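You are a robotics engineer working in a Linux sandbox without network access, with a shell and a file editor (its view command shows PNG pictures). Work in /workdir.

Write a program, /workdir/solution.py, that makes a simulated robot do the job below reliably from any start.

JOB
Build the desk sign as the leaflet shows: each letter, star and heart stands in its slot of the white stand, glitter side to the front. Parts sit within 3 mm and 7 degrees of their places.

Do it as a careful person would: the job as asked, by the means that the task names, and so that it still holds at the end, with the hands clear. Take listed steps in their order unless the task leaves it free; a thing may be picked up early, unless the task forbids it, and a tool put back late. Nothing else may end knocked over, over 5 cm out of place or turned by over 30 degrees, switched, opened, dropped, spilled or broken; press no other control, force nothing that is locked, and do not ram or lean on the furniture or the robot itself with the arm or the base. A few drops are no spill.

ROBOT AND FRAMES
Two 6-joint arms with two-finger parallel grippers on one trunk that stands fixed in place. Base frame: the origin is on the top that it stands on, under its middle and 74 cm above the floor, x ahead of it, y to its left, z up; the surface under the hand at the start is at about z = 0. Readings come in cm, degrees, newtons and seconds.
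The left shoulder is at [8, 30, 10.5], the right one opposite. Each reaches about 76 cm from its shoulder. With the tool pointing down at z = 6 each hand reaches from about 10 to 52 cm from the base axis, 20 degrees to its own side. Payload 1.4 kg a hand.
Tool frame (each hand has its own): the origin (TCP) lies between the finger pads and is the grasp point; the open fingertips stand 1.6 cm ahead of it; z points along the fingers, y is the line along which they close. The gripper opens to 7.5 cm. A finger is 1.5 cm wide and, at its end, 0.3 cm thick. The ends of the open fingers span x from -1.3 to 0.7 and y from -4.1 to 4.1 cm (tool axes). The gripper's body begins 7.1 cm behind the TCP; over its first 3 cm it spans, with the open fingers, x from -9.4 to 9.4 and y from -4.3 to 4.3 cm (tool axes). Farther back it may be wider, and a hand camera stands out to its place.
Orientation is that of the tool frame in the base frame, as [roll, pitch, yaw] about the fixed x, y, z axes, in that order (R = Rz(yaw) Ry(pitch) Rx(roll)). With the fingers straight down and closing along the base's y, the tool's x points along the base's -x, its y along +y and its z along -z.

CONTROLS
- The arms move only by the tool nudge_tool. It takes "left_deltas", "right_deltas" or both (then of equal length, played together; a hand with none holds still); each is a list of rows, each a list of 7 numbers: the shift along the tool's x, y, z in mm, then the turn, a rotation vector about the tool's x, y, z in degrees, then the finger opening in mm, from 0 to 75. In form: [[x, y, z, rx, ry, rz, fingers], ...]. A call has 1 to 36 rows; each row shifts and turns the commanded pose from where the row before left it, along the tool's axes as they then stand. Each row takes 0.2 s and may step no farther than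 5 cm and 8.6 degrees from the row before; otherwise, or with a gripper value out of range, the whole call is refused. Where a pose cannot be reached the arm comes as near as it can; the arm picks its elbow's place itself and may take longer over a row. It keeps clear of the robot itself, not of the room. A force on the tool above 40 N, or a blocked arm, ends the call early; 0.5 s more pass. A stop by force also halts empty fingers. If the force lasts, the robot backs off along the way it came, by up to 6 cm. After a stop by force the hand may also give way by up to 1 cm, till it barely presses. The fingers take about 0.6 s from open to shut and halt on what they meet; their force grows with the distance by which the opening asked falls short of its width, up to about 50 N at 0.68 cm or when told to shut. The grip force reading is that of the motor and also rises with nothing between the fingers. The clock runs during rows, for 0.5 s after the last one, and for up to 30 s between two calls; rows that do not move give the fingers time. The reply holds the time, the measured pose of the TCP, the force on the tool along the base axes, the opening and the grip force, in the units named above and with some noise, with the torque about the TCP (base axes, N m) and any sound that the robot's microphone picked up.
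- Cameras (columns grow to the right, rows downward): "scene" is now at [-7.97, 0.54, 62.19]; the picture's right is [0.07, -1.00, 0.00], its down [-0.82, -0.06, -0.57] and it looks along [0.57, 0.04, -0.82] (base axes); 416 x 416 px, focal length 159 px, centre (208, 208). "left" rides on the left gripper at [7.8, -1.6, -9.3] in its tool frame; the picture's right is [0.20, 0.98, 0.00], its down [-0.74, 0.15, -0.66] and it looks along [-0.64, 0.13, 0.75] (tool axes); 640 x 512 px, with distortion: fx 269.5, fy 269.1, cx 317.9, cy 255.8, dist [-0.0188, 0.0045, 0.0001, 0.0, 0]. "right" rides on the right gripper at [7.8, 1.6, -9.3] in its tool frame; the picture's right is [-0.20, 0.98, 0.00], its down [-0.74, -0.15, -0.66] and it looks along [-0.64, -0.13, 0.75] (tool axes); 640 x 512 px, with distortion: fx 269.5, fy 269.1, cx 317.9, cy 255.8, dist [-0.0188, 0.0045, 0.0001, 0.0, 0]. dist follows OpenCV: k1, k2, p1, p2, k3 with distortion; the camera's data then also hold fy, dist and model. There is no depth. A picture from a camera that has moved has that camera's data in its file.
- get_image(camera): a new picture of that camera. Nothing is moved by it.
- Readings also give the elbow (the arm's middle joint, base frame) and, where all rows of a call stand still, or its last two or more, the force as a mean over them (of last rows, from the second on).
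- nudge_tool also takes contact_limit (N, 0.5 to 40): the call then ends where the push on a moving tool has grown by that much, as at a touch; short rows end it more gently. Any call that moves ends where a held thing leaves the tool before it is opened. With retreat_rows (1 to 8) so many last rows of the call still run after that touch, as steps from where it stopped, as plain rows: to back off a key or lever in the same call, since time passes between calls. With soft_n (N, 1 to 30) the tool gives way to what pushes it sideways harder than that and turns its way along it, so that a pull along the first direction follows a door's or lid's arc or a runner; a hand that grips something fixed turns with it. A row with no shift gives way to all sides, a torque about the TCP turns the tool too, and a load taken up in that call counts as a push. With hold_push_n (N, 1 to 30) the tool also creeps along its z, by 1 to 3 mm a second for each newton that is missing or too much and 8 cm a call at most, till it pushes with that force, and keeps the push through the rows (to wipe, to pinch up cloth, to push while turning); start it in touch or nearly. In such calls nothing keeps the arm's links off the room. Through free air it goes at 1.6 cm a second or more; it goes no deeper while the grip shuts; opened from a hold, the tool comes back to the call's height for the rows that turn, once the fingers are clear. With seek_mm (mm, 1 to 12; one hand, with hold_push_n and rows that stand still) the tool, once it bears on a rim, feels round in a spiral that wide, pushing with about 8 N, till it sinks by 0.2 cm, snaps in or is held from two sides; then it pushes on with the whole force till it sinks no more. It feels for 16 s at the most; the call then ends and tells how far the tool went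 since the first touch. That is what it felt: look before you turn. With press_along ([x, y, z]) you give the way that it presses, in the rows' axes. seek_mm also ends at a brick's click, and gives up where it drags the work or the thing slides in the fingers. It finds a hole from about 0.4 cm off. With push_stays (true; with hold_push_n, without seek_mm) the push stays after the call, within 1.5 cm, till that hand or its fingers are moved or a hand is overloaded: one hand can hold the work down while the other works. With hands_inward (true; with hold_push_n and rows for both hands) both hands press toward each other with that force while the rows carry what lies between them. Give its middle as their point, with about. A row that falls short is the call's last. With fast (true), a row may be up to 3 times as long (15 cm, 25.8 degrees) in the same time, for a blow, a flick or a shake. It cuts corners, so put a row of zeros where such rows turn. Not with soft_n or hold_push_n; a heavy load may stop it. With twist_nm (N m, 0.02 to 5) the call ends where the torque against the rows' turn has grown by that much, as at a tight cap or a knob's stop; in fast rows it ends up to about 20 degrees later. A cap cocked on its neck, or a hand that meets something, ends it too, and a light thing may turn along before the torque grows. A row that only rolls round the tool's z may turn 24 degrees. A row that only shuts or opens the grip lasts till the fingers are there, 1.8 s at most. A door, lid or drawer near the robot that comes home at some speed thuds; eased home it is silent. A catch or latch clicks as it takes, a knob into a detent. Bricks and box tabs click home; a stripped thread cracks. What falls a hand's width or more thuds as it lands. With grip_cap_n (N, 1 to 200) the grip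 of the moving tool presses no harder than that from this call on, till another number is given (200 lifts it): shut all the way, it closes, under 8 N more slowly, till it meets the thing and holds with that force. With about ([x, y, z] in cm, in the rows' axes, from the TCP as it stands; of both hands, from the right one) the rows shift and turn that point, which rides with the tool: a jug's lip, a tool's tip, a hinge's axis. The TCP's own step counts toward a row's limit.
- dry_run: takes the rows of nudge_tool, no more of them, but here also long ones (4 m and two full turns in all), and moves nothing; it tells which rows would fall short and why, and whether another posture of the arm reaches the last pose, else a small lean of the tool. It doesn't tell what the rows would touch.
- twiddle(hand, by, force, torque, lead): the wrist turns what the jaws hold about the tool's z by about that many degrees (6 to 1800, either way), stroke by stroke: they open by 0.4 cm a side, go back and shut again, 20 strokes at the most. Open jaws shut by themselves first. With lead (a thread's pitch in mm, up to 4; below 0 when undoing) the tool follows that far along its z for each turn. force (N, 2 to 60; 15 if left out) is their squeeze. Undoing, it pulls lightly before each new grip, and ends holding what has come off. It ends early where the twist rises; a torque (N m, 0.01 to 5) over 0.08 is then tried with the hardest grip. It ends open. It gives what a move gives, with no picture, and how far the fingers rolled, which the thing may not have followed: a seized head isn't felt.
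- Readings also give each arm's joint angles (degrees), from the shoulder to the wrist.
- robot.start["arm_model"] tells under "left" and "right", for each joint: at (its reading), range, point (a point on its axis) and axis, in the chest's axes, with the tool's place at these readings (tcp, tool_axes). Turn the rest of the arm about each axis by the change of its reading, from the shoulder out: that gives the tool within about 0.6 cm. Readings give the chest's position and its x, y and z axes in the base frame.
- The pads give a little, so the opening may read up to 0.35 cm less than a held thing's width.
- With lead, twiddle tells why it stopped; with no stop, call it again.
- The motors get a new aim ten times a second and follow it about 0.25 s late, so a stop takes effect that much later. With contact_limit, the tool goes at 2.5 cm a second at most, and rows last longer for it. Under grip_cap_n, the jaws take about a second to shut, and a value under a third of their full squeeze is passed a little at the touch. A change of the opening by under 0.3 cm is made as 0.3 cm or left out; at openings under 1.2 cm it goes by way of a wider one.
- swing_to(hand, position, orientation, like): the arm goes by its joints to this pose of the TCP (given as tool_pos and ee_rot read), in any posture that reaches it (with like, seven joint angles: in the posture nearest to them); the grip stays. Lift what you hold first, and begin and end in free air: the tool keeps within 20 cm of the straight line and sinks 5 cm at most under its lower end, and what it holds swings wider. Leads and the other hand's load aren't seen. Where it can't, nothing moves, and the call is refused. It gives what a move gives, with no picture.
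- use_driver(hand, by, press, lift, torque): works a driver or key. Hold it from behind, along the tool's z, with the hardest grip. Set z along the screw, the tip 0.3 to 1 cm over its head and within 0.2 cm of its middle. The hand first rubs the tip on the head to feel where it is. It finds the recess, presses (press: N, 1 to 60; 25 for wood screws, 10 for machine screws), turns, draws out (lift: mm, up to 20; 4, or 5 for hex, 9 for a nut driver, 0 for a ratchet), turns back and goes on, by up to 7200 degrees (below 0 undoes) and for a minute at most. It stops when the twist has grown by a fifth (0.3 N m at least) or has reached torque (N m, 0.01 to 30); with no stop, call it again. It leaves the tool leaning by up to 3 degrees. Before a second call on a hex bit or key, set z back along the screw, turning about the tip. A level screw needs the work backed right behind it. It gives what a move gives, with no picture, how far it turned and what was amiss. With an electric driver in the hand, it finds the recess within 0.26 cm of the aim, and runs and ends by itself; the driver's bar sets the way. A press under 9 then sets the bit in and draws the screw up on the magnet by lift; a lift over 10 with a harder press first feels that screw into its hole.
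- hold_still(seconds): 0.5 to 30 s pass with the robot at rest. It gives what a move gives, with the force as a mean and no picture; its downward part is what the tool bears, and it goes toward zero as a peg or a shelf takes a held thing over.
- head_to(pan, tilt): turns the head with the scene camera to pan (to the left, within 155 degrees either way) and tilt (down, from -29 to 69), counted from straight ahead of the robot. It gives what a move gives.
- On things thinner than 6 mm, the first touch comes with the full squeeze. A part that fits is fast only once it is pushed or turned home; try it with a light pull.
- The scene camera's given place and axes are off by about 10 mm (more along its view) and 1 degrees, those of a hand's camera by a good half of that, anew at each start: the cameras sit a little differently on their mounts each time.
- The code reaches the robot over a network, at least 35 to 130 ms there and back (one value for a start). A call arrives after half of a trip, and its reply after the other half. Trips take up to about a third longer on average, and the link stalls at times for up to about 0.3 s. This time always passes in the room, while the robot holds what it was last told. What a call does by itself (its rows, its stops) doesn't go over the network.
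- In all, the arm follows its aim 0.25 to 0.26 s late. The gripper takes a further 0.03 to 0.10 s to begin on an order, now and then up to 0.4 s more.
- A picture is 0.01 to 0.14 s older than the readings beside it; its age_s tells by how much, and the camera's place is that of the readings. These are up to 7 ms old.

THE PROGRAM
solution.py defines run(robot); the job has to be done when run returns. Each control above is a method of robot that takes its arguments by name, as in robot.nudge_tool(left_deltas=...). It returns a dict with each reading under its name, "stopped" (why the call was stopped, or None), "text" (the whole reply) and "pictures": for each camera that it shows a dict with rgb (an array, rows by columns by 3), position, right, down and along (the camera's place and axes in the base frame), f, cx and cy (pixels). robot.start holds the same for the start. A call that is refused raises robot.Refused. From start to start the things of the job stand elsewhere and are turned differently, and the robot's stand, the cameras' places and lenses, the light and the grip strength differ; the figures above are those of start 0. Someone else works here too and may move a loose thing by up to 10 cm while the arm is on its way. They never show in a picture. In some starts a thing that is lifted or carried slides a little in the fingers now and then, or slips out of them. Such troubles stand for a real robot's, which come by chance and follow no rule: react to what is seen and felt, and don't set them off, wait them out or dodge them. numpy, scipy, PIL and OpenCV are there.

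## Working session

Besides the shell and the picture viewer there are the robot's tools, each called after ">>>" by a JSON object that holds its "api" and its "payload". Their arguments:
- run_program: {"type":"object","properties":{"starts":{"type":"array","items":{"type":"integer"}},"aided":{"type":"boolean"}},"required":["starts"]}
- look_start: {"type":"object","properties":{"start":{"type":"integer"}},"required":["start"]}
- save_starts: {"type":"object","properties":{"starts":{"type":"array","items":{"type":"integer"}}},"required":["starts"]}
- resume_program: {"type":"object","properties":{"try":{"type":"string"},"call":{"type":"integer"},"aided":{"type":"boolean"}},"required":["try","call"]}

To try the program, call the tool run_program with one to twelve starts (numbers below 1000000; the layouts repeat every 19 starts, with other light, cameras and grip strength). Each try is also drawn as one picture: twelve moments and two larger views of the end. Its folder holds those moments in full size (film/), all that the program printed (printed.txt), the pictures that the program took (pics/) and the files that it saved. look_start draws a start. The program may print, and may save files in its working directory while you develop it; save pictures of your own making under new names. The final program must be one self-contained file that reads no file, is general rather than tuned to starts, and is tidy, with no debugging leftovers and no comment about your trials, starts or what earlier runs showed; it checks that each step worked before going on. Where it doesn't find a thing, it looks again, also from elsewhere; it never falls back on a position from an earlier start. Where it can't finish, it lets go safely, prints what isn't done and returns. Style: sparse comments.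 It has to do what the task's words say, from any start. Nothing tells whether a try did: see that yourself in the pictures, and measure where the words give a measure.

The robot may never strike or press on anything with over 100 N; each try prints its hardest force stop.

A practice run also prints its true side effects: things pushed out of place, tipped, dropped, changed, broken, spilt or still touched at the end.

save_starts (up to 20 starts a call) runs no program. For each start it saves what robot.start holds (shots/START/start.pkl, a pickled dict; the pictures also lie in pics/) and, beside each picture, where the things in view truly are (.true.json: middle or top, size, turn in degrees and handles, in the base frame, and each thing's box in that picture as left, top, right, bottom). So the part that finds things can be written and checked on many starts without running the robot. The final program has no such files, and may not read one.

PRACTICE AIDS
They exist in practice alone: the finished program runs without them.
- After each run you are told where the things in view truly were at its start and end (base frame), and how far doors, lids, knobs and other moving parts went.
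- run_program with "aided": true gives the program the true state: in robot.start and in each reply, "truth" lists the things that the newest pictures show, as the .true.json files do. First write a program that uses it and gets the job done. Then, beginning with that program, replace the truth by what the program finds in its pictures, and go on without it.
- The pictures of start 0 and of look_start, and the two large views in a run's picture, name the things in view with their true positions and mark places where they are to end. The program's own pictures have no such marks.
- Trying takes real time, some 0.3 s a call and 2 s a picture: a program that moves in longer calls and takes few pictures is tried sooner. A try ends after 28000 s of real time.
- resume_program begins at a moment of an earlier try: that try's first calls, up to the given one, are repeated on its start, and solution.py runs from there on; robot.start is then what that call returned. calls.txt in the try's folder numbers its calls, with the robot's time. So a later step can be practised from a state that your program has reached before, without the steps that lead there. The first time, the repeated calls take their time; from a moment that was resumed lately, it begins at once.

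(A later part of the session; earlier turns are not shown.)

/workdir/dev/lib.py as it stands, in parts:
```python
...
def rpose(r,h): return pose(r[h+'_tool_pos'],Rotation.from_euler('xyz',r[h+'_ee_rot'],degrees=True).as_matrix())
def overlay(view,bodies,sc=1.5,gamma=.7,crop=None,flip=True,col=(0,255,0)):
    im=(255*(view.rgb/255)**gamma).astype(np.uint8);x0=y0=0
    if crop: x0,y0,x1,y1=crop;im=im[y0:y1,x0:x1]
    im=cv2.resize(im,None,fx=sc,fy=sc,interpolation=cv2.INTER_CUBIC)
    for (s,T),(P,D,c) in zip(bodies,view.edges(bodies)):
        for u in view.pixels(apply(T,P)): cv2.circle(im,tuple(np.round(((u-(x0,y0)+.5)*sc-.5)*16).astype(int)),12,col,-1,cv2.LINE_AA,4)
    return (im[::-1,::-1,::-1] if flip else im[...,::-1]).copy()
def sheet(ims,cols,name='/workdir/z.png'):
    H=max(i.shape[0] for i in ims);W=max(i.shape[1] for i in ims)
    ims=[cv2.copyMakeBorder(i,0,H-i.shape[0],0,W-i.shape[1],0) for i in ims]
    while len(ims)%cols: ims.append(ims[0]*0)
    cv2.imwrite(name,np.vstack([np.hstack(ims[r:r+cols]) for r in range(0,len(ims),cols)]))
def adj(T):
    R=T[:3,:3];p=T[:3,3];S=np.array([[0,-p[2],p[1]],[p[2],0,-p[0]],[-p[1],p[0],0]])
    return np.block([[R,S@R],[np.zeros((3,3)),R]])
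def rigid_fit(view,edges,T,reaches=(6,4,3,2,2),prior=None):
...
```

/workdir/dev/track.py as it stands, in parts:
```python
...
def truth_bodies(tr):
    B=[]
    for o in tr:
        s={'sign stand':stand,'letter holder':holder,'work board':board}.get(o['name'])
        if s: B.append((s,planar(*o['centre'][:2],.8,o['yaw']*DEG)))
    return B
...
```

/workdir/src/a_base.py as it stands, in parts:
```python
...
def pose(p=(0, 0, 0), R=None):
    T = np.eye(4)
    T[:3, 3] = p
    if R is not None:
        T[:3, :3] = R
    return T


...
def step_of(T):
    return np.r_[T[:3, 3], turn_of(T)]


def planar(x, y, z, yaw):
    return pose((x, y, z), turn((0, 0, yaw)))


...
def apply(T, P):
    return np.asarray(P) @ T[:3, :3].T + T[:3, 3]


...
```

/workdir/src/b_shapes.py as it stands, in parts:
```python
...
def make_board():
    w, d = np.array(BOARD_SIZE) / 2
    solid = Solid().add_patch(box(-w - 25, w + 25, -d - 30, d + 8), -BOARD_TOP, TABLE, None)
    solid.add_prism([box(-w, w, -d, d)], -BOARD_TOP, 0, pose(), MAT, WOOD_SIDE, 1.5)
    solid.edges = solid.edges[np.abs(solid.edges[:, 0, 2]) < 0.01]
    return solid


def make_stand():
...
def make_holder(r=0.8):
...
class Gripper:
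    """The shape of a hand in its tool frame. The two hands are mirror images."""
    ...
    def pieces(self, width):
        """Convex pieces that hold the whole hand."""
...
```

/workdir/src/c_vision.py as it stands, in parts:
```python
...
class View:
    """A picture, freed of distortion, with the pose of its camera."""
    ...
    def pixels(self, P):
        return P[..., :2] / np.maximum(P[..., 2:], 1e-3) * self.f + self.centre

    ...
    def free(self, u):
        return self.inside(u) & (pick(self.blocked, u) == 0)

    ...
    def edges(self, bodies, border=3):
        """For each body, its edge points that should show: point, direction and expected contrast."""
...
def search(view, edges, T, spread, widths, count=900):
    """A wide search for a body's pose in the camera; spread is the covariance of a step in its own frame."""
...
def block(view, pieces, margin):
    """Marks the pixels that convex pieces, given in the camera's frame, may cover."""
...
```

```bash
cd /workdir; cat src/d_filter.py dev/lib.py dev/xlib.py dev/rect.py dev/track.py
```

```text
# ---------------------------------------------------------------- what is where

def spread(shift, angle):
    """Standard deviations of a pose, from cm and degrees, each one number or three."""
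    return np.r_[np.ones(3) * shift, np.ones(3) * angle * DEG]


class Link:
    """An uncertain pose on a parent link (None: the base frame), perhaps with a solid."""

    def __init__(self, model, parent, T, sigma, solid=None):
        self.model, self.parent, self.T, self.solid = model, parent, T, solid
        self.index = model.add(self, sigma)

    def pose(self):
        return self.T if self.parent is None else self.parent.pose() @ self.T

    def moved(self, T, v):
        return T @ step(v)

    def own_twists(self):
        return adjoint(self.pose())

    def twists(self):
        """The twist in the base frame that each of the model's unknowns gives this link."""
        J = np.zeros((6, len(self.model.cov))) if self.parent is None else self.parent.twists()
        J[:, self.index] += self.own_twists()
        return J

    def doubt(self, sigma):
        self.model.cov[self.index, self.index] += np.diag(sigma ** 2)

    def place(self, parent, T, sigma):
        self.parent, self.T = parent, T
        self.model.cov[self.index] = self.model.cov[:, self.index] = 0
        self.doubt(sigma)


class Joints(Link):
    """An arm whose true joint angles differ by T from those that its parent link gives."""

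    def __init__(self, model, kinematics, parent, sigma):
        super().__init__(model, parent, np.zeros(6), sigma * DEG)
        self.kinematics, self.sigma, self.read = kinematics, sigma * DEG, np.zeros(6)

    def offsets(self):
        return self.T + (0 if self.parent is None else self.parent.T)

    def pose(self):
        return self.kinematics.forward(self.read + self.offsets())

    def moved(self, T, v):
        return T + v

    def own_twists(self):
        _, points, axes = self.kinematics.chain(self.read + self.offsets())
        return np.vstack([np.cross(points, axes).T, axes.T])

    def fade(self, keep):
        self.T = self.T * keep
        self.model.cov[self.index] *= keep[:, None]
        self.model.cov[:, self.index] *= keep
        self.doubt(self.sigma * np.sqrt(1 - keep ** 2))


class Model:
    """A Kalman filter over all links, fed with the edges of their solids in pictures."""

    PIXEL = 0.6
    FLOOR = spread(0.015, 0.08)

    def __init__(self):
        self.links, self.cov = [], np.zeros((0, 0))

    def add(self, link, sigma):
        self.links.append(link)
        self.cov = np.pad(self.cov, (0, 6))
        self.cov[-6:, -6:] = np.diag(sigma ** 2)
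        return slice(len(self.cov) - 6, len(self.cov))

    def save(self):
        return [link.T for link in self.links], self.cov.copy()

    def restore(self, saved, change=None):
        for link, T in zip(self.links, saved[0]):
            link.T = T if change is None else link.moved(T, change[link.index])
        self.cov = saved[1].copy()

    def between(self, camera, body):
        """A body's pose in the camera, and its steps in its own frame for each unknown."""
        T = body.pose()
        return inv(camera.pose()) @ T, adjoint(inv(T)) @ (body.twists() - camera.twists())

    def uncertainty(self, camera, body):
        J = self.between(camera, body)[1]
        return J @ self.cov @ J.T

    def blur(self, view, camera, body, P):
        """By how many pixels the body's points may lie off their expected places."""
        T, J = self.between(camera, body)
        rows = np.vstack([slopes(view, T, P, np.tile(n, (len(P), 1))) for n in np.eye(2)]) @ J
        return np.sqrt(np.mean(np.sum(rows @ self.cov * rows, 1)))

    def solve(self, prior, change, terms):
        """One Gauss-Newton step; each term is a body's Jacobian, information and pull."""
        A, b = np.zeros_like(prior[1]), np.zeros(len(change))
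        for J, H, g in terms:
            ease = np.linalg.inv(np.eye(6) + H * self.FLOOR ** 2)
            A += J.T @ ease @ H @ J
            b += J.T @ ease @ g
        cov = np.linalg.solve(np.eye(len(b)) + prior[1] @ A, prior[1])
        change = cov @ (b + A @ change)
        self.restore(prior, change)
        return change, (cov + cov.T) / 2

    def fit(self, view, camera, find_edges, guess=None, reaches=(5, 3, 2)):
        """Takes in a picture. Gives for each body how many edge points were due and what share was found."""
        prior = self.save()
        change, cov = np.zeros(len(self.cov)), self.cov
        if guess:
            for _ in range(3):
                terms = []
                for body, wanted in guess.items():
                    T, J = self.between(camera, body)
                    H = np.diag(spread(0.05, 0.15) ** -2)
                    terms.append((J, H, H @ step_of(inv(T) @ wanted)))
                change, _ = self.solve(prior, change, terms)
        for reach in reaches:
            edges = {body: e for body, e in find_edges().items() if len(e[0])}
            matches = self.match(view, camera, edges, reach)
            for _ in range(3):
                terms = []
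                for body, (u, n, clear) in matches.items():
                    T, J = self.between(camera, body)
                    miss = np.sum((u - view.pixels(apply(T, edges[body][0]))) * n, 1)
                    rows = slopes(view, T, edges[body][0], n)
                    weight = clear / (1 + (miss / (0.4 * reach)) ** 2) ** 2 / self.PIXEL ** 2
                    terms.append((J, rows.T @ (rows * weight[:, None]), rows.T @ (weight * miss)))
                change, cov = self.solve(prior, change, terms)
        self.cov = cov
        view.T = camera.pose()
        return self.support(view, camera, edges)

    def match(self, view, camera, edges, reach):
        found = {}
        for body, (P, D, contrast) in edges.items():
            T = inv(camera.pose()) @ body.pose()
            found[body] = view.match(apply(T, P), D @ T[:3, :3].T, contrast, reach)
        return found

    def support(self, view, camera, edges):
        shares = {}
        for body, (u, n, clear) in self.match(view, camera, edges, 2).items():
            due = view.pixels(apply(inv(camera.pose()) @ body.pose(), edges[body][0]))
            weight = view.free(due) * np.minimum(np.linalg.norm(edges[body][2], axis=1), 1)
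            hit = (np.abs(np.sum((u - due) * n, 1)) < 1.2) & (clear > 0.2)
            shares[body] = (weight.sum(), weight @ hit / max(weight.sum(), 1e-6))
        return shares


def slopes(view, T, P, n):
    """How far a body's points move along image directions n for each step of its pose."""
    Q = apply(T, P)
    g = np.c_[n, -np.sum(n * Q[:, :2], 1) / Q[:, 2]] * view.f / Q[:, 2:] @ T[:3, :3]
    return np.c_[g, np.cross(P, g)]
import pickle,sys,glob,time,os
import numpy as np
np.set_printoptions(linewidth=200,suppress=True,precision=2)
for _f in sorted(glob.glob('/workdir/src/[a-y]_*.py')): exec(compile(open(_f).read(),_f,'exec'))
def rpose(r,h): return pose(r[h+'_tool_pos'],Rotation.from_euler('xyz',r[h+'_ee_rot'],degrees=True).as_matrix())
def overlay(view,bodies,sc=1.5,gamma=.7,crop=None,flip=True,col=(0,255,0)):
    im=(255*(view.rgb/255)**gamma).astype(np.uint8);x0=y0=0
    if crop: x0,y0,x1,y1=crop;im=im[y0:y1,x0:x1]
    im=cv2.resize(im,None,fx=sc,fy=sc,interpolation=cv2.INTER_CUBIC)
    for (s,T),(P,D,c) in zip(bodies,view.edges(bodies)):
        for u in view.pixels(apply(T,P)): cv2.circle(im,tuple(np.round(((u-(x0,y0)+.5)*sc-.5)*16).astype(int)),12,col,-1,cv2.LINE_AA,4)
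    return (im[::-1,::-1,::-1] if flip else im[...,::-1]).copy()
def sheet(ims,cols,name='/workdir/z.png'):
    H=max(i.shape[0] for i in ims);W=max(i.shape[1] for i in ims)
    ims=[cv2.copyMakeBorder(i,0,H-i.shape[0],0,W-i.shape[1],0) for i in ims]
    while len(ims)%cols: ims.append(ims[0]*0)
    cv2.imwrite(name,np.vstack([np.hstack(ims[r:r+cols]) for r in range(0,len(ims),cols)]))
def adj(T):
    R=T[:3,:3];p=T[:3,3];S=np.array([[0,-p[2],p[1]],[p[2],0,-p[0]],[-p[1],p[0],0]])
    return np.block([[R,S@R],[np.zeros((3,3)),R]])
def rigid_fit(view,edges,T,reaches=(6,4,3,2,2),prior=None):
    P,D,c=edges
    for reach in reaches:
        u,n,w=view.match(apply(T,P),D@T[:3,:3].T,c,reach)
        for it in range(4):
            Q=apply(T,P);r=np.sum((u-view.pixels(Q))*n,1)
            g=np.c_[n,-np.sum(n*Q[:,:2],1)/Q[:,2]]*view.f/Q[:,2:]@T[:3,:3]
            J=np.c_[g,np.cross(P,g)];W=w/(1+(r/(reach/5))**2)**2
            H=J.T@(J*W[:,None])+(np.eye(6)*1e-3 if prior is None else prior);T=T@step(np.linalg.solve(H,J.T@(W*r)))
    return T,H,r,w
import numpy as np, cv2, pickle, time
from scipy.spatial.transform import Rotation as Rot
def rv(v): return Rot.from_rotvec(np.radians(v)).as_matrix()
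def pose(R,p):
    T=np.eye(4);T[:3,:3]=R;T[:3,3]=p;return T
def read_pose(r,h): return pose(Rot.from_euler('xyz',r[h+'_ee_rot'],degrees=True).as_matrix(),r[h+'_tool_pos'])
def eul(T): return Rot.from_matrix(T[:3,:3]).as_euler('xyz',degrees=True)
DOWN=np.diag([-1.,1,-1])
class Kin:
    def __init__(s,start,h):
        m=start['arm_model'][h]; c=np.array(start['chest position'])
        s.at=np.array(m['at']);s.rng=np.array(m['range']);s.pt=np.array(m['point'])+c;s.ax=np.array(m['axis'])
        s.idx=[0,1,3,4,5,6]
        for i in s.idx: s.ax[i]/=np.linalg.norm(s.ax[i])
        U,_,V=np.linalg.svd(np.array(m['tool_axes']).T)
        s.T0=pose(U@V,np.array(m['tcp'])+c)
    def fk(s,q,jac=False):
        T=np.eye(4);P=[];A=[]
        for i in s.idx:
            P.append(T[:3,:3]@s.pt[i]+T[:3,3]);A.append(T[:3,:3]@s.ax[i])
            R=cv2.Rodrigues(s.ax[i]*np.radians(q[i]-s.at[i]))[0]
            T=T@pose(R,s.pt[i]-R@s.pt[i])
        T=T@s.T0
        if not jac: return T
        P=np.array(P);A=np.array(A)
        return T,np.vstack([np.cross(A,T[:3,3]-P).T,A.T*20])
    def ik(s,T,q0):
        q=np.array(q0,float)
        for it in range(100):
            F,J=s.fk(q,True)
            e=np.r_[T[:3,3]-F[:3,3],20*cv2.Rodrigues(T[:3,:3]@F[:3,:3].T)[0].ravel()]
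            if np.linalg.norm(e)<1e-3: break
            d=np.degrees(J.T@np.linalg.solve(J@J.T+0.5*np.eye(6),e))
            d*=min(1,15/np.abs(d).max())
            q[s.idx]+=d;q=np.clip(q,s.rng[:,0],s.rng[:,1])
        return q,np.linalg.norm(e)
def rows_between(A,B,grip,step=3.0,turn=6.0):
    w=Rot.from_matrix(A[:3,:3].T@B[:3,:3]).as_rotvec(degrees=True)
    n=int(max(1,np.ceil(np.linalg.norm(B[:3,3]-A[:3,3])/step),np.ceil(np.linalg.norm(w)/turn)))
    d=(B[:3,3]-A[:3,3])/n
    return [[*(10*(A[:3,:3]@rv(w*k/n)).T@d),*(w/n),grip] for k in range(n)]
def tool(p,yaw=0,lean=0,side=0):
    return pose(rv([0,0,yaw])@DOWN@rv([0,-lean,0])@rv([side,0,0]),p)
class X:
    def __init__(s,robot):
        s.r=robot;s.last=robot.start;s.log=[('start',robot.start)]
        s.cmd={h:read_pose(robot.start,h) for h in('left','right')};s.grip={'left':75,'right':75}
        s.kin={h:Kin(robot.start,h) for h in s.cmd}
    def rep(s,h,tag):
        r=s.last;M=read_pose(r,h);C=s.cmd[h]
        print(tag,h,'t',r['clock'],'pos',r[h+'_tool_pos'],'err',np.round(M[:3,3]-C[:3,3],2),np.round(Rot.from_matrix(M[:3,:3]@C[:3,:3].T).as_rotvec(degrees=True),1),'F',r[h+'_wrist_force'],'w',r[h+'_width'],r[h+'_finger_force'],'q',r[h+'_joint angles'],r['stopped'],list(r.get('pictures',{})))
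    def go(s,h,T,grip=None,step=3.0,tag='go',**kw):
        if grip is not None: s.grip[h]=grip
        rows=rows_between(s.cmd[h],T,s.grip[h],step)
        rows=[[float(v) for v in r] for r in rows]
        for k in range(0,len(rows),36):
            s.last=s.r.nudge_tool(**{h+'_deltas':rows[k:k+36]},**kw)
        s.cmd[h]=T.copy();s.rep(h,tag)
    def pic(s,c,name):
        r=s.r.get_image(camera=c);p=r['pictures'][c]
        d={k:v for k,v in r.items() if k!='pictures'};d['pic']=dict(p);d['state']={k:v for k,v in s.last.items() if k!='pictures'};d['cmd']={k:v.copy() for k,v in s.cmd.items()};d['cam']=c
        pickle.dump(d,open(name+'.pkl','wb'));cv2.imwrite(name+'.png',np.array(p['rgb'])[...,::-1])
        return d
def goq(x,h,q1,grip=None):
    k=x.kin[h];q0=k.ik(x.cmd[h],x.last[h+'_joint angles'])[0]
    if grip is not None:x.grip[h]=grip
    n=int(max(1,np.ceil(np.abs(q1-q0).max()/4)));rows=[];A=x.cmd[h]
    for i in range(1,n+1):
        B=k.fk(q0+(q1-q0)*i/n);rows+=rows_between(A,B,x.grip[h],4.5,8);A=B
    rows=[[float(v) for v in r] for r in rows]+[[0,0,0,0,0,0,x.grip[h]]]
    for j in range(0,len(rows),36): x.last=x.r.nudge_tool(**{h+'_deltas':rows[j:j+36]})
    x.cmd[h]=A
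    if x.last['stopped']: print('STOP',x.last['stopped'])
def lowest(k,q0,q1):
    P=np.array([[0,0,1.6,1],[9,4,-7,1],[9,-4,-7,1],[-9,4,-7,1],[-9,-4,-7,1]]).T
    return min((k.fk(q0+(q1-q0)*t)@P)[2].min() for t in np.linspace(0,1,12))
from lib import *
import json
tr=json.load(open(f'../shots/0/pics/000_scene.true.json'))['things']
s0=pickle.load(open('../shots/0/start.pkl','rb'));out=[]
m=Model();board,stand,holder=make_board(),make_stand(),make_holder();B=[]
for o in tr:
    s={'sign stand':stand,'letter holder':holder,'work board':board}.get(o['name'])
    if s: B.append(Link(m,None,planar(*o['centre'][:2],.8,o['yaw']*DEG),spread(np.array([.03,.03,.02]),.02),s))
class A: pass
arms={}
for h in HANDS:
    a=arms[h]=A();a.k=Kinematics(s0,h);v=View(s0['pictures'][h]);a.M0=inv(rpose(s0,h))@v.read;a.g=Gripper(h)
    a.j0=Joints(m,a.k,None,np.array([2,.6,1.5,2.5,2.5,2.5]));a.j=Joints(m,a.k,a.j0,np.array([.17,.1,.17,.2,.25,.25]))
    a.tool=Link(m,a.j,pose(),spread(.15,.3));a.cam=Link(m,a.tool,a.M0,spread(.6,.5));a.j0.read=a.j.read=a.k.solve(rpose(s0,h))[0]
    e=a.g.outline(7.5);T=search(v,e,inv(a.M0),m.uncertainty(a.cam,a.tool),(14,10,7,5,3,2))
    print(m.fit(v,a.cam,lambda:{a.tool:e},{a.tool:T}).values(),step_of(inv(a.M0)@a.cam.T)*[1,1,1,57,57,57])
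parts=[o for o in tr if o['name'].startswith('standing')]
def do(f,h,w):
    a=arms[h];d=pickle.load(open(f,'rb'));v=View(d['pic']);a.j0.read=a.j.read=a.k.solve(v.read@inv(a.M0))[0];a.j.fade(np.zeros(6))
    block(v,[apply(inv(a.cam.T),p) for p in a.g.pieces(w)],3);fm=v.blocked.copy()
    block(v,[apply(inv(a.cam.pose()),np.array(o['centre'])+np.array(list(itertools.product((-.6,.6),(-2.2,2.2),(-1.6,2.9))))) for o in parts],4)
    fe=lambda:dict(zip(B,v.edges([(b.solid,inv(a.cam.pose())@b.pose()) for b in B])))
    guess=None;S=B[0];bl=m.blur(v,a.cam,S,S.solid.edges[:,0]) if w<2 else 0
    if bl>4:
        E=fe();E=[np.vstack(x) for x in zip(*[(apply(inv(S.T)@b.T,e[0]),e[1]@(inv(S.T)@b.T)[:3,:3].T,e[2]) for b,e in E.items()])]
        guess={S:search(v,E,inv(a.cam.pose())@S.T,m.uncertainty(a.cam,S),(14,10,7,5,3))}
    r=m.fit(v,a.cam,fe,guess);v.blocked=fm
    print(os.path.basename(f)[2:-4],round(bl),' '.join('%d:%.2f'%x for x in r.values()),end=' | ') if w>2 and f[-5]=='0' else 0
    return v
for h in HANDS:
    for n in range(8): do(f'../runs/005_start0/c_{h}_{n:02d}.pkl',h,1.2)
for f in sorted(glob.glob('../runs/006_start0/p_*.pkl')):
    _,name,h,j=os.path.basename(f)[:-4].split('_');v=do(f,h,7.5)
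    o=[o for o in parts if o['name'].split()[1]==name and o['centre'][1]*(1 if h=='left' else -1)>0][0]
    out.append((name,h,int(j),v,v.T,o))
pickle.dump(out,open('rect.pkl','wb'))
ims=[]
for name,h,j,v,C,o in out:
    if j: continue
    S=72;X,Z=np.meshgrid((np.arange(360)-180)/S,5.95-np.arange(350)/S)
    P=np.stack([np.full_like(X,o['centre'][0]-.6),o['centre'][1]-X,1.3+Z],-1)
    u=v.pixels(apply(inv(C),P)).astype(np.float32);im=cv2.remap(v.rgb,u[...,0],u[...,1],cv2.INTER_CUBIC)
    im=(255*(np.clip(im,0,255)/255)**.5).astype(np.uint8)[...,::-1].copy()
    for x in range(-2,3):
        for z in range(2,6): cv2.drawMarker(im,(180+x*S,int((5.95-z)*S)),(0,0,255),0,7)
    ims.append(im)
sheet(ims,5)
from lib import *
board,stand,holder=make_board(),make_stand(),make_holder()
def truth_bodies(tr):
    B=[]
    for o in tr:
        s={'sign stand':stand,'letter holder':holder,'work board':board}.get(o['name'])
        if s: B.append((s,planar(*o['centre'][:2],.8,o['yaw']*DEG)))
    return B
if __name__=='__main__':
  out={};ims=[]
  for st in(0,14,10):
    import json
    B=truth_bodies(json.load(open(f'../shots/{st}/pics/000_scene.true.json'))['things']);S=[T for s,T in B if s is stand][0]
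    for h in HANDS:
        m=np.max([cv2.imread(f'../runs/005_start{st}/c_{h}_{n:02d}.png').max(2) for n in range(0,40,3)],0)
        ims_=np.array([cv2.imread(f'../runs/005_start{st}/c_{h}_{n:02d}.png').max(2) for n in range(40)])
        mask=cv2.dilate((np.percentile(ims_,60,axis=0)<85).astype(np.uint8),np.ones((9,9)))
        for n in range(40):
            d=pickle.load(open(f'../runs/005_start{st}/c_{h}_{n:02d}.pkl','rb'));v=View(d['pic']);v.blocked=mask;t0=time.time()
            def alledges(C):
                E=v.edges([(s,inv(C)@T) for s,T in B],-25)
                return [np.vstack(x) for x in zip(*[(apply(T,e[0]),e[1]@T[:3,:3].T,e[2]) for (s,T),e in zip(B,E)])]
            tool=rpose(d['state'],h);wr=tool@pose((-4.4,0,-12))
            A=adj(wr);spread=A@np.diag([.7**2]*3+[(3.5*DEG)**2]*3)@A.T
            T=search(v,alledges(v.T),inv(v.T),spread,(14,10,7,5,3))
            T,H,r,w=rigid_fit(v,alledges(inv(T)),T,(6,4,3))
            bodies=[(s,T@X) for s,X in B];E=v.edges(bodies);i=[s for s,_ in B].index(stand)
            Ts,H,r,w=rigid_fit(v,E[i],T@S,(3,2,2));C=S@inv(Ts)
            ok=v.free(v.pixels(apply(Ts,E[i][0])));fr=np.mean(((np.abs(r)<.8)&(w>0))[ok])
            out[st,h,n]=dict(C=C,read=v.read,state=d['state'],fr=fr,H=H,S=S,n=ok.sum(),cmd=d['cmd'][h])
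            if fr<.6: print(st,h,n,fr,ok.sum(),step_of(inv(v.read)@C),time.time()-t0)
            if st==14 and n in(3,7,11): ims.append(overlay(v,bodies,1))
  print(np.percentile([o['fr'] for o in out.values()],[0,5,50,95]),time.time()-t0)
  pickle.dump(out,open('track.pkl','wb'));sheet(ims,3)
```

```bash
cd /workdir/dev; cat e4.py; cat > t2.py <<'E'
from lib import *
import json
out=pickle.load(open('rect.pkl','rb'))
tr=json.load(open(f'../shots/0/pics/000_scene.true.json'))['things']
for o in tr: print({k:v for k,v in o.items() if k not in('box',)})
board,stand,holder=make_board(),make_stand(),make_holder();B=[]
for o in tr:
    s={'sign stand':stand,'letter holder':holder,'work board':board}.get(o['name'])
    if s: B.append((s,planar(*o['centre'][:2],.8,o['yaw']*DEG)))
ims=[]
for name,h,j,v,C,o in [out[0],out[1],out[2],out[12]]:
    ims.append(overlay(v,[(s,inv(C)@T) for s,T in B],1.3))
sheet(ims,2)
E
python t2.py
```

```text
def run(robot):
    x=X(robot);x.rep=lambda *a:None
    parts=[o for o in robot.start['truth'] if o['name'].startswith('standing')]
    for h,sg in(('left',1),('right',-1)):
        k=x.kin[h]
        for o in sorted(parts,key=lambda o:o['centre']):
            c=np.array(o['centre'])
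            if c[1]*sg<0: continue
            for j,(yaw,lean,dist,off) in enumerate([(0,28,16.5,38),(-14,26,16,36),(14,26,16,36)]):
                T=tool([0,0,0],yaw=yaw,lean=lean)
                p=np.array([7.8,-1.6*sg,-9.3])+dist*np.array([-np.sin(np.radians(off)),0,np.cos(np.radians(off))]);p[1]=.4*sg
                T[:3,3]=c+[0,0,.8]-T[:3,:3]@p
                U=T.copy();U[2,3]+=6
                q,e=k.ik(T,k.at)
                if e>.05: print('no',o['name'],j);continue
                goq(x,h,k.ik(U,k.at)[0]);x.go(h,T);x.go(h,T);x.pic(h,f"p_{o['name'].split()[1]}_{h}_{j}");x.go(h,U)
{'name': 'sign stand', 'centre': [32.0, 4.2, 3.9], 'size': [32.0, 9.8, 6.2], 'yaw': -90.0, 'tilt': 0, 'foot_top_z': [0.8, 7.0]}
{'name': 'standing star', 'centre': [29.0, -21.7, 4.1], 'size': [4.3, 1.2, 5.7], 'yaw': -90.0, 'tilt': 0, 'foot_top_z': [1.3, 7.0]}
{'name': 'standing v letter', 'centre': [38.0, -25.3, 4.0], 'size': [3.9, 1.2, 5.5], 'yaw': -90.0, 'tilt': 0, 'foot_top_z': [1.3, 6.8]}
{'name': 'standing o letter', 'centre': [29.0, -28.9, 4.2], 'size': [4.3, 1.2, 5.8], 'yaw': -90.0, 'tilt': 0, 'foot_top_z': [1.3, 7.1]}
{'name': 'standing t letter', 'centre': [29.0, 30.1, 4.0], 'size': [3.6, 1.2, 5.5], 'yaw': 90.0, 'tilt': 0, 'foot_top_z': [1.3, 6.8]}
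{'name': 'standing e letter', 'centre': [38.0, 40.5, 4.0], 'size': [3.6, 1.2, 5.5], 'yaw': -90.0, 'tilt': 0, 'foot_top_z': [1.3, 6.8]}
{'name': 'standing star', 'centre': [38.0, 33.7, 4.1], 'size': [4.3, 1.2, 5.7], 'yaw': -90.0, 'tilt': 0, 'foot_top_z': [1.3, 7.0]}
{'name': 'standing u letter', 'centre': [38.0, 26.9, 4.1], 'size': [3.6, 1.2, 5.5], 'yaw': 90.0, 'tilt': 0, 'foot_top_z': [1.3, 6.8]}
{'name': 'standing s letter', 'centre': [38.0, -18.5, 4.1], 'size': [3.6, 1.2, 5.6], 'yaw': 90.0, 'tilt': 0, 'foot_top_z': [1.3, 6.9]}
{'name': 'standing a letter', 'centre': [29.0, 37.3, 4.1], 'size': [4.5, 1.2, 5.5], 'yaw': -90.0, 'tilt': 0, 'foot_top_z': [1.3, 6.8]}
{'name': 'standing heart', 'centre': [38.0, -32.1, 3.9], 'size': [4.2, 1.2, 5.3], 'yaw': -90.0, 'tilt': 0, 'foot_top_z': [1.3, 6.6]}
{'name': 'letter holder', 'centre': [33.5, 33.7, 1.7], 'size': [19.0, 13.0, 1.7], 'yaw': -90.0, 'tilt': 0, 'foot_top_z': [0.8, 2.5]}
{'name': 'letter holder', 'centre': [33.5, -25.3, 1.7], 'size': [19.0, 13.0, 1.7], 'yaw': -90.0, 'tilt': 0, 'foot_top_z': [0.8, 2.5]}
{'name': 'work board', 'centre': [39.0, 4.2, 0.4], 'size': [82.0, 34.0, 0.8], 'yaw': -90.0, 'tilt': 0, 'foot_top_z': [0.0, 0.8]}
{'name': 'sign leaflet', 'centre': [67.8, 0.7, 13.3], 'size': [42.0, 19.3, 26.5], 'yaw': -90.0, 'tilt': 0, 'foot_top_z': [0.0, 26.5]}
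```

View /workdir/z.png

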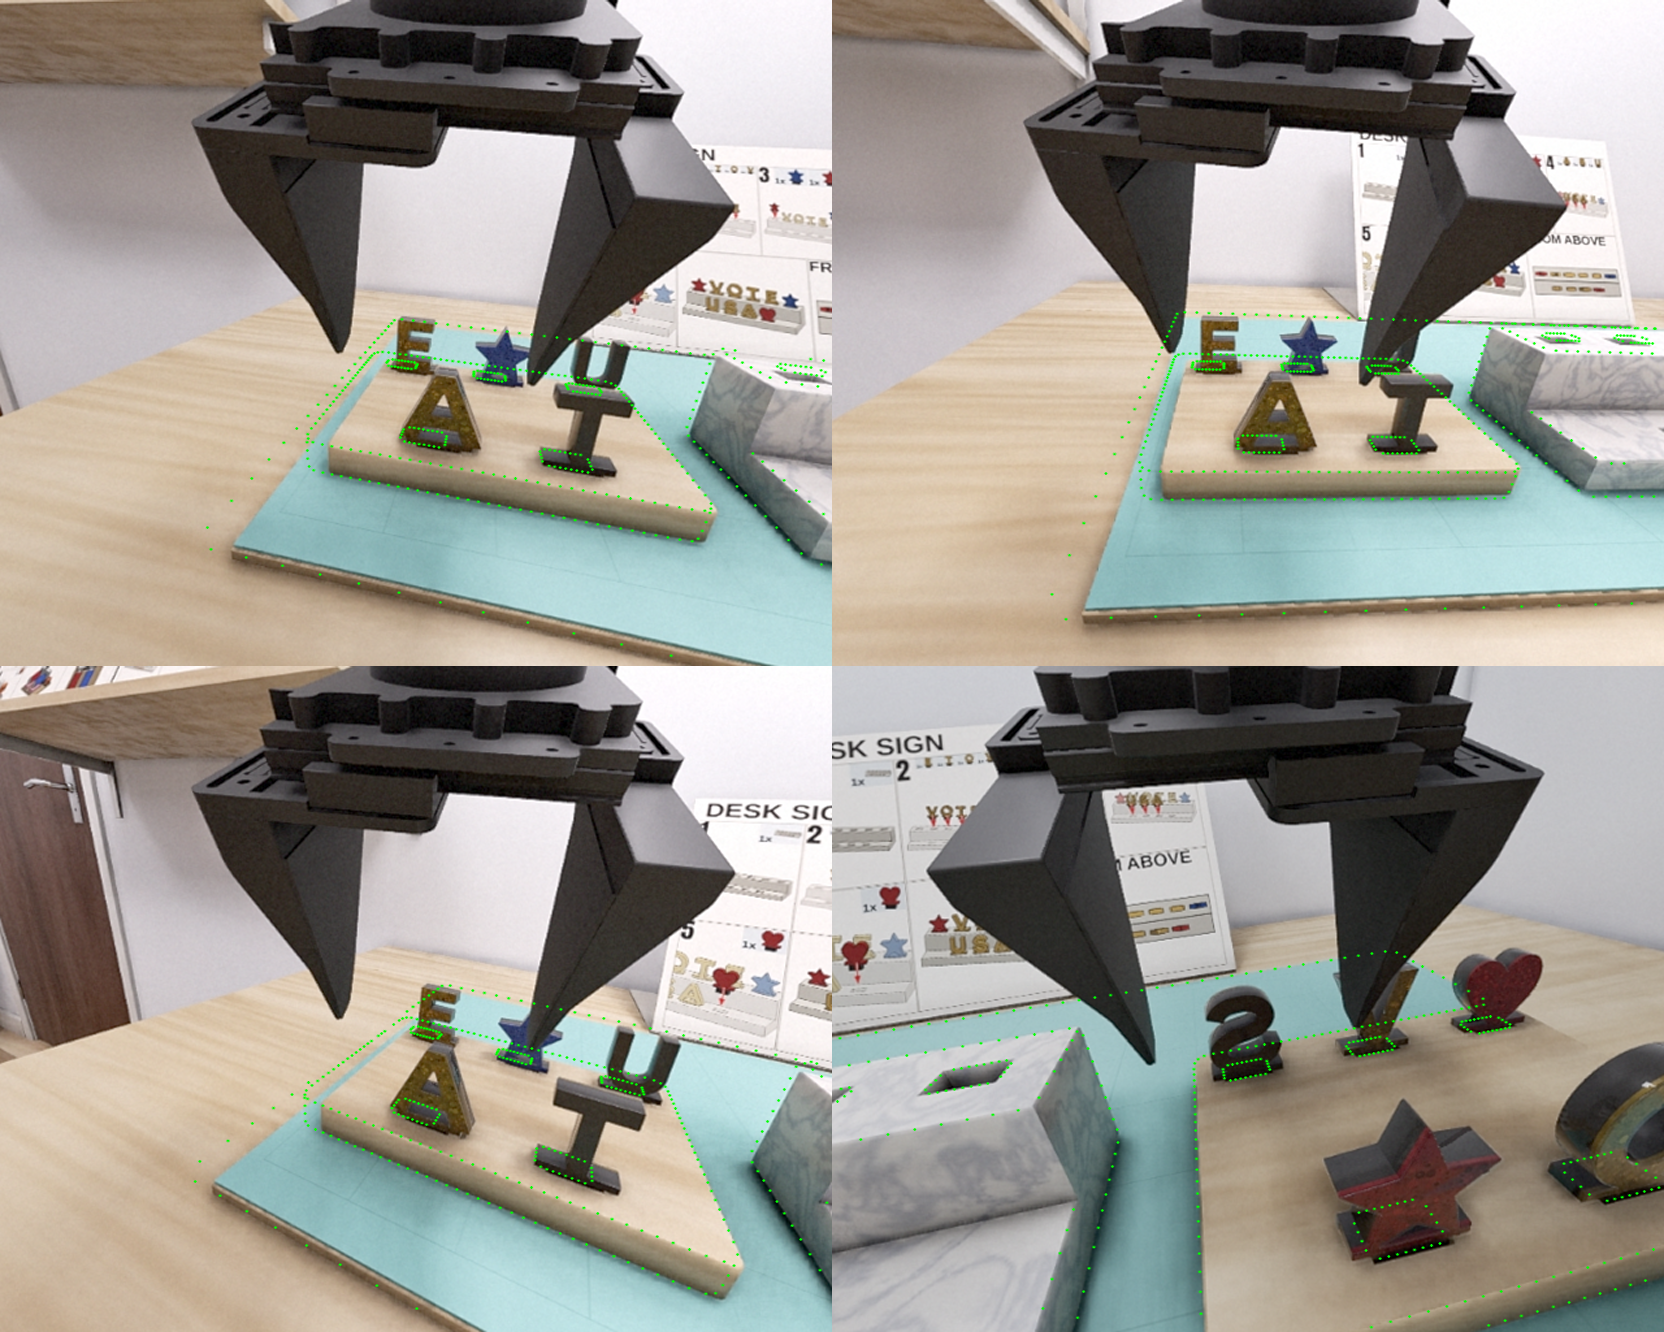

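```bash
cd /workdir/dev; cat err.py; cat > track2.py <<'E'
from lib import *
import json
from track import *
tr=json.load(open(f'../shots/0/pics/000_scene.true.json'))['things']
B=truth_bodies(tr);parts=[o for o in tr if o['name'].startswith('standing')]
s0=pickle.load(open('../shots/0/start.pkl','rb'))
out={};ims=[]
for f in sorted(glob.glob('../runs/006_start0/p_*.pkl')):
    _,name,h,j=os.path.basename(f)[:-4].split('_')
    M0=inv(rpose(s0,h))@View(s0['pictures'][h]).read
    d=pickle.load(open(f,'rb'));v=View(d['pic'])
    block(v,[apply(inv(M0),p) for p in Gripper(h).pieces(7.5)],12);fm=v.blocked.copy()
    def alledges(C):
        E=v.edges([(s,inv(C)@T) for s,T in B],-25)
        out=[]
        for (s,T),e in zip(B,E):
            k=np.ones(len(e[0]),bool)
            if s is holder: k=(np.abs(e[0][:,0])>8.6)|(np.abs(e[0][:,1])>5.6)
            out.append((apply(T,e[0][k]),e[1][k]@T[:3,:3].T,e[2][k]))
        return [np.vstack(x) for x in zip(*out)]
    tool=rpose(d['state'],h);wr=tool@pose((-4.4,0,-12))
    A=adj(wr);sp=A@np.diag([.7**2]*3+[(3.5*DEG)**2]*3)@A.T
    T=search(v,alledges(v.T),inv(v.T),sp,(14,10,7,5,3))
    block(v,[apply(T,np.array(o['centre'])+np.array(list(itertools.product((-.6,.6),(-2.2,2.2),(-1.6,2.9))))) for o in parts],4)
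    T,H,r,w=rigid_fit(v,alledges(inv(T)),T,(6,4,3))
    E=alledges(inv(T));T,H,r,w=rigid_fit(v,E,T,(3,2,2));C=inv(T)
    ok=v.free(v.pixels(apply(T,E[0])));fr=np.mean(((np.abs(r)<.8)&(w>0))[ok])
    print(name,h,j,round(fr,2),ok.sum(),step_of(inv(v.read)@C)*[1,1,1,57,57,57],np.sqrt(np.diag(np.linalg.inv(H)))[3:]*57,d['state'][h+'_joint angles'])
    out[name,h,int(j)]=dict(C=C,read=v.read,state=d['state'],fr=fr,H=H,n=ok.sum(),f=f)
    if j=='0' and len(ims)<6: ims.append(overlay(v,[(s,T@X) for s,X in B],1))
pickle.dump(out,open('track2.pkl','wb'));sheet(ims,3)
E
python track2.py
```

```text
from lib import *
from scipy.optimize import least_squares
D=pickle.load(open('track.pkl','rb'))
def torque(k,q):
    T,P,A=k.chain(q)
    ms=[(P[1]+P[2])/2,(P[2]+P[3])/2,(P[3]+P[4])/2,P[4],apply(T,(-4,0,-9))];m=[1.3,1.0,.4,.4,.7]
    first=[1,2,3,4,5]
    return np.array([sum(np.cross(c-P[j],[0,0,-9.8*w])@A[j]/100 for c,w,f in zip(ms,m,first) if f>=j) for j in range(6)])
for st in(0,14,10):
  s=pickle.load(open(f'../shots/{st}/start.pkl','rb'))
  for h in HANDS:
    k=Kinematics(s,h);O=[D[st,h,n] for n in range(40)]
    M=[inv(rpose(o['state'],h))@o['read'] for o in O];M0=step(np.mean([step_of(inv(M[0])@m) for m in M],0));M0=M[0]@M0
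    Q=np.array([k.solve(o['read']@inv(M0))[0] for o in O]);tq=np.array([torque(k,q) for q in Q])
    dirn=np.sign(Q-np.roll(Q,1,0));dirn[0]=0
    def res(x,mode):
        r=[];W=planar(x[12],x[13],0,x[14])
        for o,q,t,dn in zip(O,Q,tq,dirn):
            dq=x[:6].copy()
            if 'f' in mode: dq+=x[15:21]*t
            if 'b' in mode: dq+=x[21:27]*np.tanh(t/.03)
            if 'd' in mode: dq+=x[27:33]*dn
            if 's' in mode: dq+=x[33:39]*(q-Q.mean(0))
            if 'h' in mode: dq+=x[39:45]*np.sin(q)+x[45:51]*np.cos(q)
            B=step(np.r_[0,0,x[51],x[52],x[53],0]) if 'w' in mode else np.eye(4)
            Tt=B@k.forward(q+dq);e=step_of(inv(Tt)@W@o['C']@inv(M0@step(x[6:12])))
            r.append(np.r_[e[:3]*10,e[3:]/DEG*3])
        return np.array(r)
    print(st,h,'mount scatter',np.std([step_of(inv(M0)@m) for m in M],0)*[10,10,10,57,57,57],M0[:3,3])
    for mode in('','f','fb','fbd','fbs','fbh','fbdw'):
        sg=np.r_[[.1]*6,[.6]*3,[.02]*3,.5,.5,.02,[.05]*6,[.03]*6,[.02]*6,[.05]*6,[.05]*12,.5,.02,.02]
        r=least_squares(lambda x:np.r_[res(x,mode).ravel(),x/sg],np.zeros(54),x_scale=sg,max_nfev=8);x=r.x
        print('  ',mode.ljust(5),res(x,mode).std(0)/[1,1,1,3,3,3],end=' ')
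        if mode=='fbd': print('\n      off',x[:6]/DEG,'flex',x[15:21]/DEG,'lash',x[21:27]/DEG,'dir',x[27:33]/DEG,'mount',x[6:9],x[9:12]/DEG,end='')
        print()
a left 0 0.72 220 [ 1.13 -0.37 -1.63 -3.47  0.15  1.69] [0.12 0.23 0.17] [-24.5, -30.9, 0.0, 135.1, 50.2, 79.2, -21.8]
a left 1 0.7 267 [ 0.99 -0.47 -1.77 -3.18  0.71  2.6 ] [0.14 0.32 0.16] [-27.2, -24.2, 0.0, 130.0, 54.2, 73.5, -37.9]
a left 2 0.73 176 [ 1.28 -0.36 -1.45 -3.58 -0.56  0.21] [0.23 0.21 0.21] [-18.1, -28.2, 0.0, 133.1, 49.5, 87.9, -4.0]
e left 0 0.88 69 [ 1.28 -0.28 -1.57 -3.36 -0.15  1.36] [0.17 0.16 0.22] [-22.8, -8.5, 0.0, 120.6, 41.3, 79.7, -20.4]
e left 1 0.88 100 [ 1.09 -0.38 -1.73 -3.02  0.36  2.22] [0.12 0.13 0.14] [-24.4, -3.1, 0.0, 113.6, 48.0, 74.5, -35.2]
e left 2 0.67 72 [ 1.58 -0.08 -3.88 -3.24 -0.49  0.26] [0.2  0.65 0.4 ] [-18.7, -6.0, 0.0, 117.2, 42.8, 87.7, -4.5]
heart right 0 0.69 78 [0.02 0.37 0.1  3.69 1.81 1.76] [0.16 0.14 0.26] [-4.0, -13.7, 0.0, 127.5, 37.8, 88.4, -3.6]
heart right 1 0.76 70 [-0.01  0.46  0.19  4.1   0.99  0.92] [0.17 0.16 0.19] [-0.7, -9.7, 0.0, 122.8, 40.9, 95.5, 11.8]
heart right 2 0.73 86 [0.12 0.34 0.22 2.82 2.21 2.61] [0.18 0.12 0.32] [-7.2, -9.3, 0.0, 122.5, 41.7, 81.1, -19.0]
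o right 0 0.72 203 [ 0.29  0.26 -0.13  3.51  0.85  0.89] [0.16 0.37 0.16] [5.3, -35.5, 0.0, 139.5, 48.0, 92.4, 4.8]
o right 1 0.69 169 [-0.05  0.54 -0.03  4.42  0.81  0.13] [0.25 0.17 0.2 ] [10.0, -29.4, 0.0, 135.2, 50.1, 100.1, 21.8]
o right 2 0.73 293 [0.2  0.36 0.13 3.22 1.73 2.05] [0.11 0.16 0.15] [0.0, -31.2, 0.0, 136.3, 49.9, 84.2, -12.3]
s right 0 0.78 158 [-0.52  0.46  0.26  4.19  0.43 -0.31] [0.11 0.09 0.1 ] [25.9, -7.1, 0.0, 121.5, 39.4, 101.5, 23.3]
s right 1 0.71 168 [-0.33  0.53  0.42  4.05 -0.58 -1.09] [0.15 0.07 0.13] [27.3, -1.0, 0.0, 113.9, 46.2, 106.6, 38.3]
s right 2 0.82 165 [-0.38  0.44  0.16  4.    1.05  0.54] [0.08 0.08 0.13] [22.1, -5.6, 0.0, 118.8, 40.3, 93.7, 7.7]
star left 0 0.73 107 [ 1.06 -0.23 -1.39 -3.36 -1.03  0.44] [0.15 0.1  0.14] [-7.7, -12.8, 0.0, 124.1, 40.7, 86.7, -6.5]
star left 1 0.83 129 [ 0.82 -0.44 -1.59 -3.48  0.11  1.58] [0.13 0.11 0.22] [-10.9, -8.2, 0.0, 119.0, 45.2, 79.5, -22.4]
star left 2 0.84 89 [ 1.06 -0.36 -1.4  -3.34 -0.98 -0.66] [0.14 0.15 0.14] [-4.3, -8.9, 0.0, 120.0, 43.4, 93.9, 8.5]
star right 0 0.68 229 [-0.28  0.33  0.05  3.91  0.13 -0.69] [0.12 0.27 0.14] [29.6, -29.3, 0.0, 136.5, 47.6, 103.2, 26.9]
star right 1 0.66 207 [-0.3   0.56  0.23  4.14 -0.28 -1.44] [0.1  0.17 0.13] [31.1, -22.2, 0.0, 131.0, 51.5, 107.7, 41.9]
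star right 2 0.74 323 [-0.26  0.39  0.04  3.99  1.    0.45] [0.07 0.16 0.1 ] [23.4, -27.5, 0.0, 134.6, 47.1, 94.5, 8.6]
t left 0 0.72 279 [ 0.7  -0.52 -1.58 -3.89 -0.5  -0.1 ] [0.1  0.24 0.13] [1.3, -35.5, 0.0, 137.8, 50.0, 90.4, 0.9]
t left 1 0.75 363 [ 0.74 -0.49 -1.52 -3.62 -0.29  1.29] [0.07 0.17 0.1 ] [-4.7, -31.0, 0.0, 134.6, 51.7, 82.2, -16.7]
t left 2 0.73 248 [ 0.84 -0.42 -1.52 -3.16 -1.24 -1.18] [0.12 0.17 0.16] [5.4, -30.3, 0.0, 133.9, 51.9, 97.9, 17.4]
u left 0 0.87 172 [ 0.72 -0.44 -1.45 -3.53 -1.   -0.62] [0.11 0.08 0.12] [7.9, -13.2, 0.0, 124.6, 40.6, 93.4, 7.0]
u left 1 0.92 170 [ 0.57 -0.49 -1.4  -3.67 -0.5   0.64] [0.09 0.08 0.15] [3.8, -9.9, 0.0, 120.4, 43.4, 85.8, -9.0]
u left 2 0.73 183 [ 0.9  -0.33 -1.5  -2.85 -1.51 -1.54] [0.13 0.07 0.12] [10.7, -8.3, 0.0, 118.7, 45.1, 100.2, 22.4]
v right 0 0.74 110 [-0.29  0.53  0.12  4.22  1.04  0.79] [0.13 0.09 0.1 ] [11.7, -12.5, 0.0, 126.3, 37.8, 95.1, 10.1]
v right 1 0.81 88 [-0.22  0.68  0.19  4.49  0.46 -0.25] [0.15 0.12 0.11] [14.3, -7.0, 0.0, 120.0, 43.3, 101.7, 25.8]
v right 2 0.85 132 [-0.06  0.42  0.    3.5   1.31  1.52] [0.12 0.1  0.2 ] [8.0, -9.5, 0.0, 122.4, 40.3, 87.6, -5.2]
```

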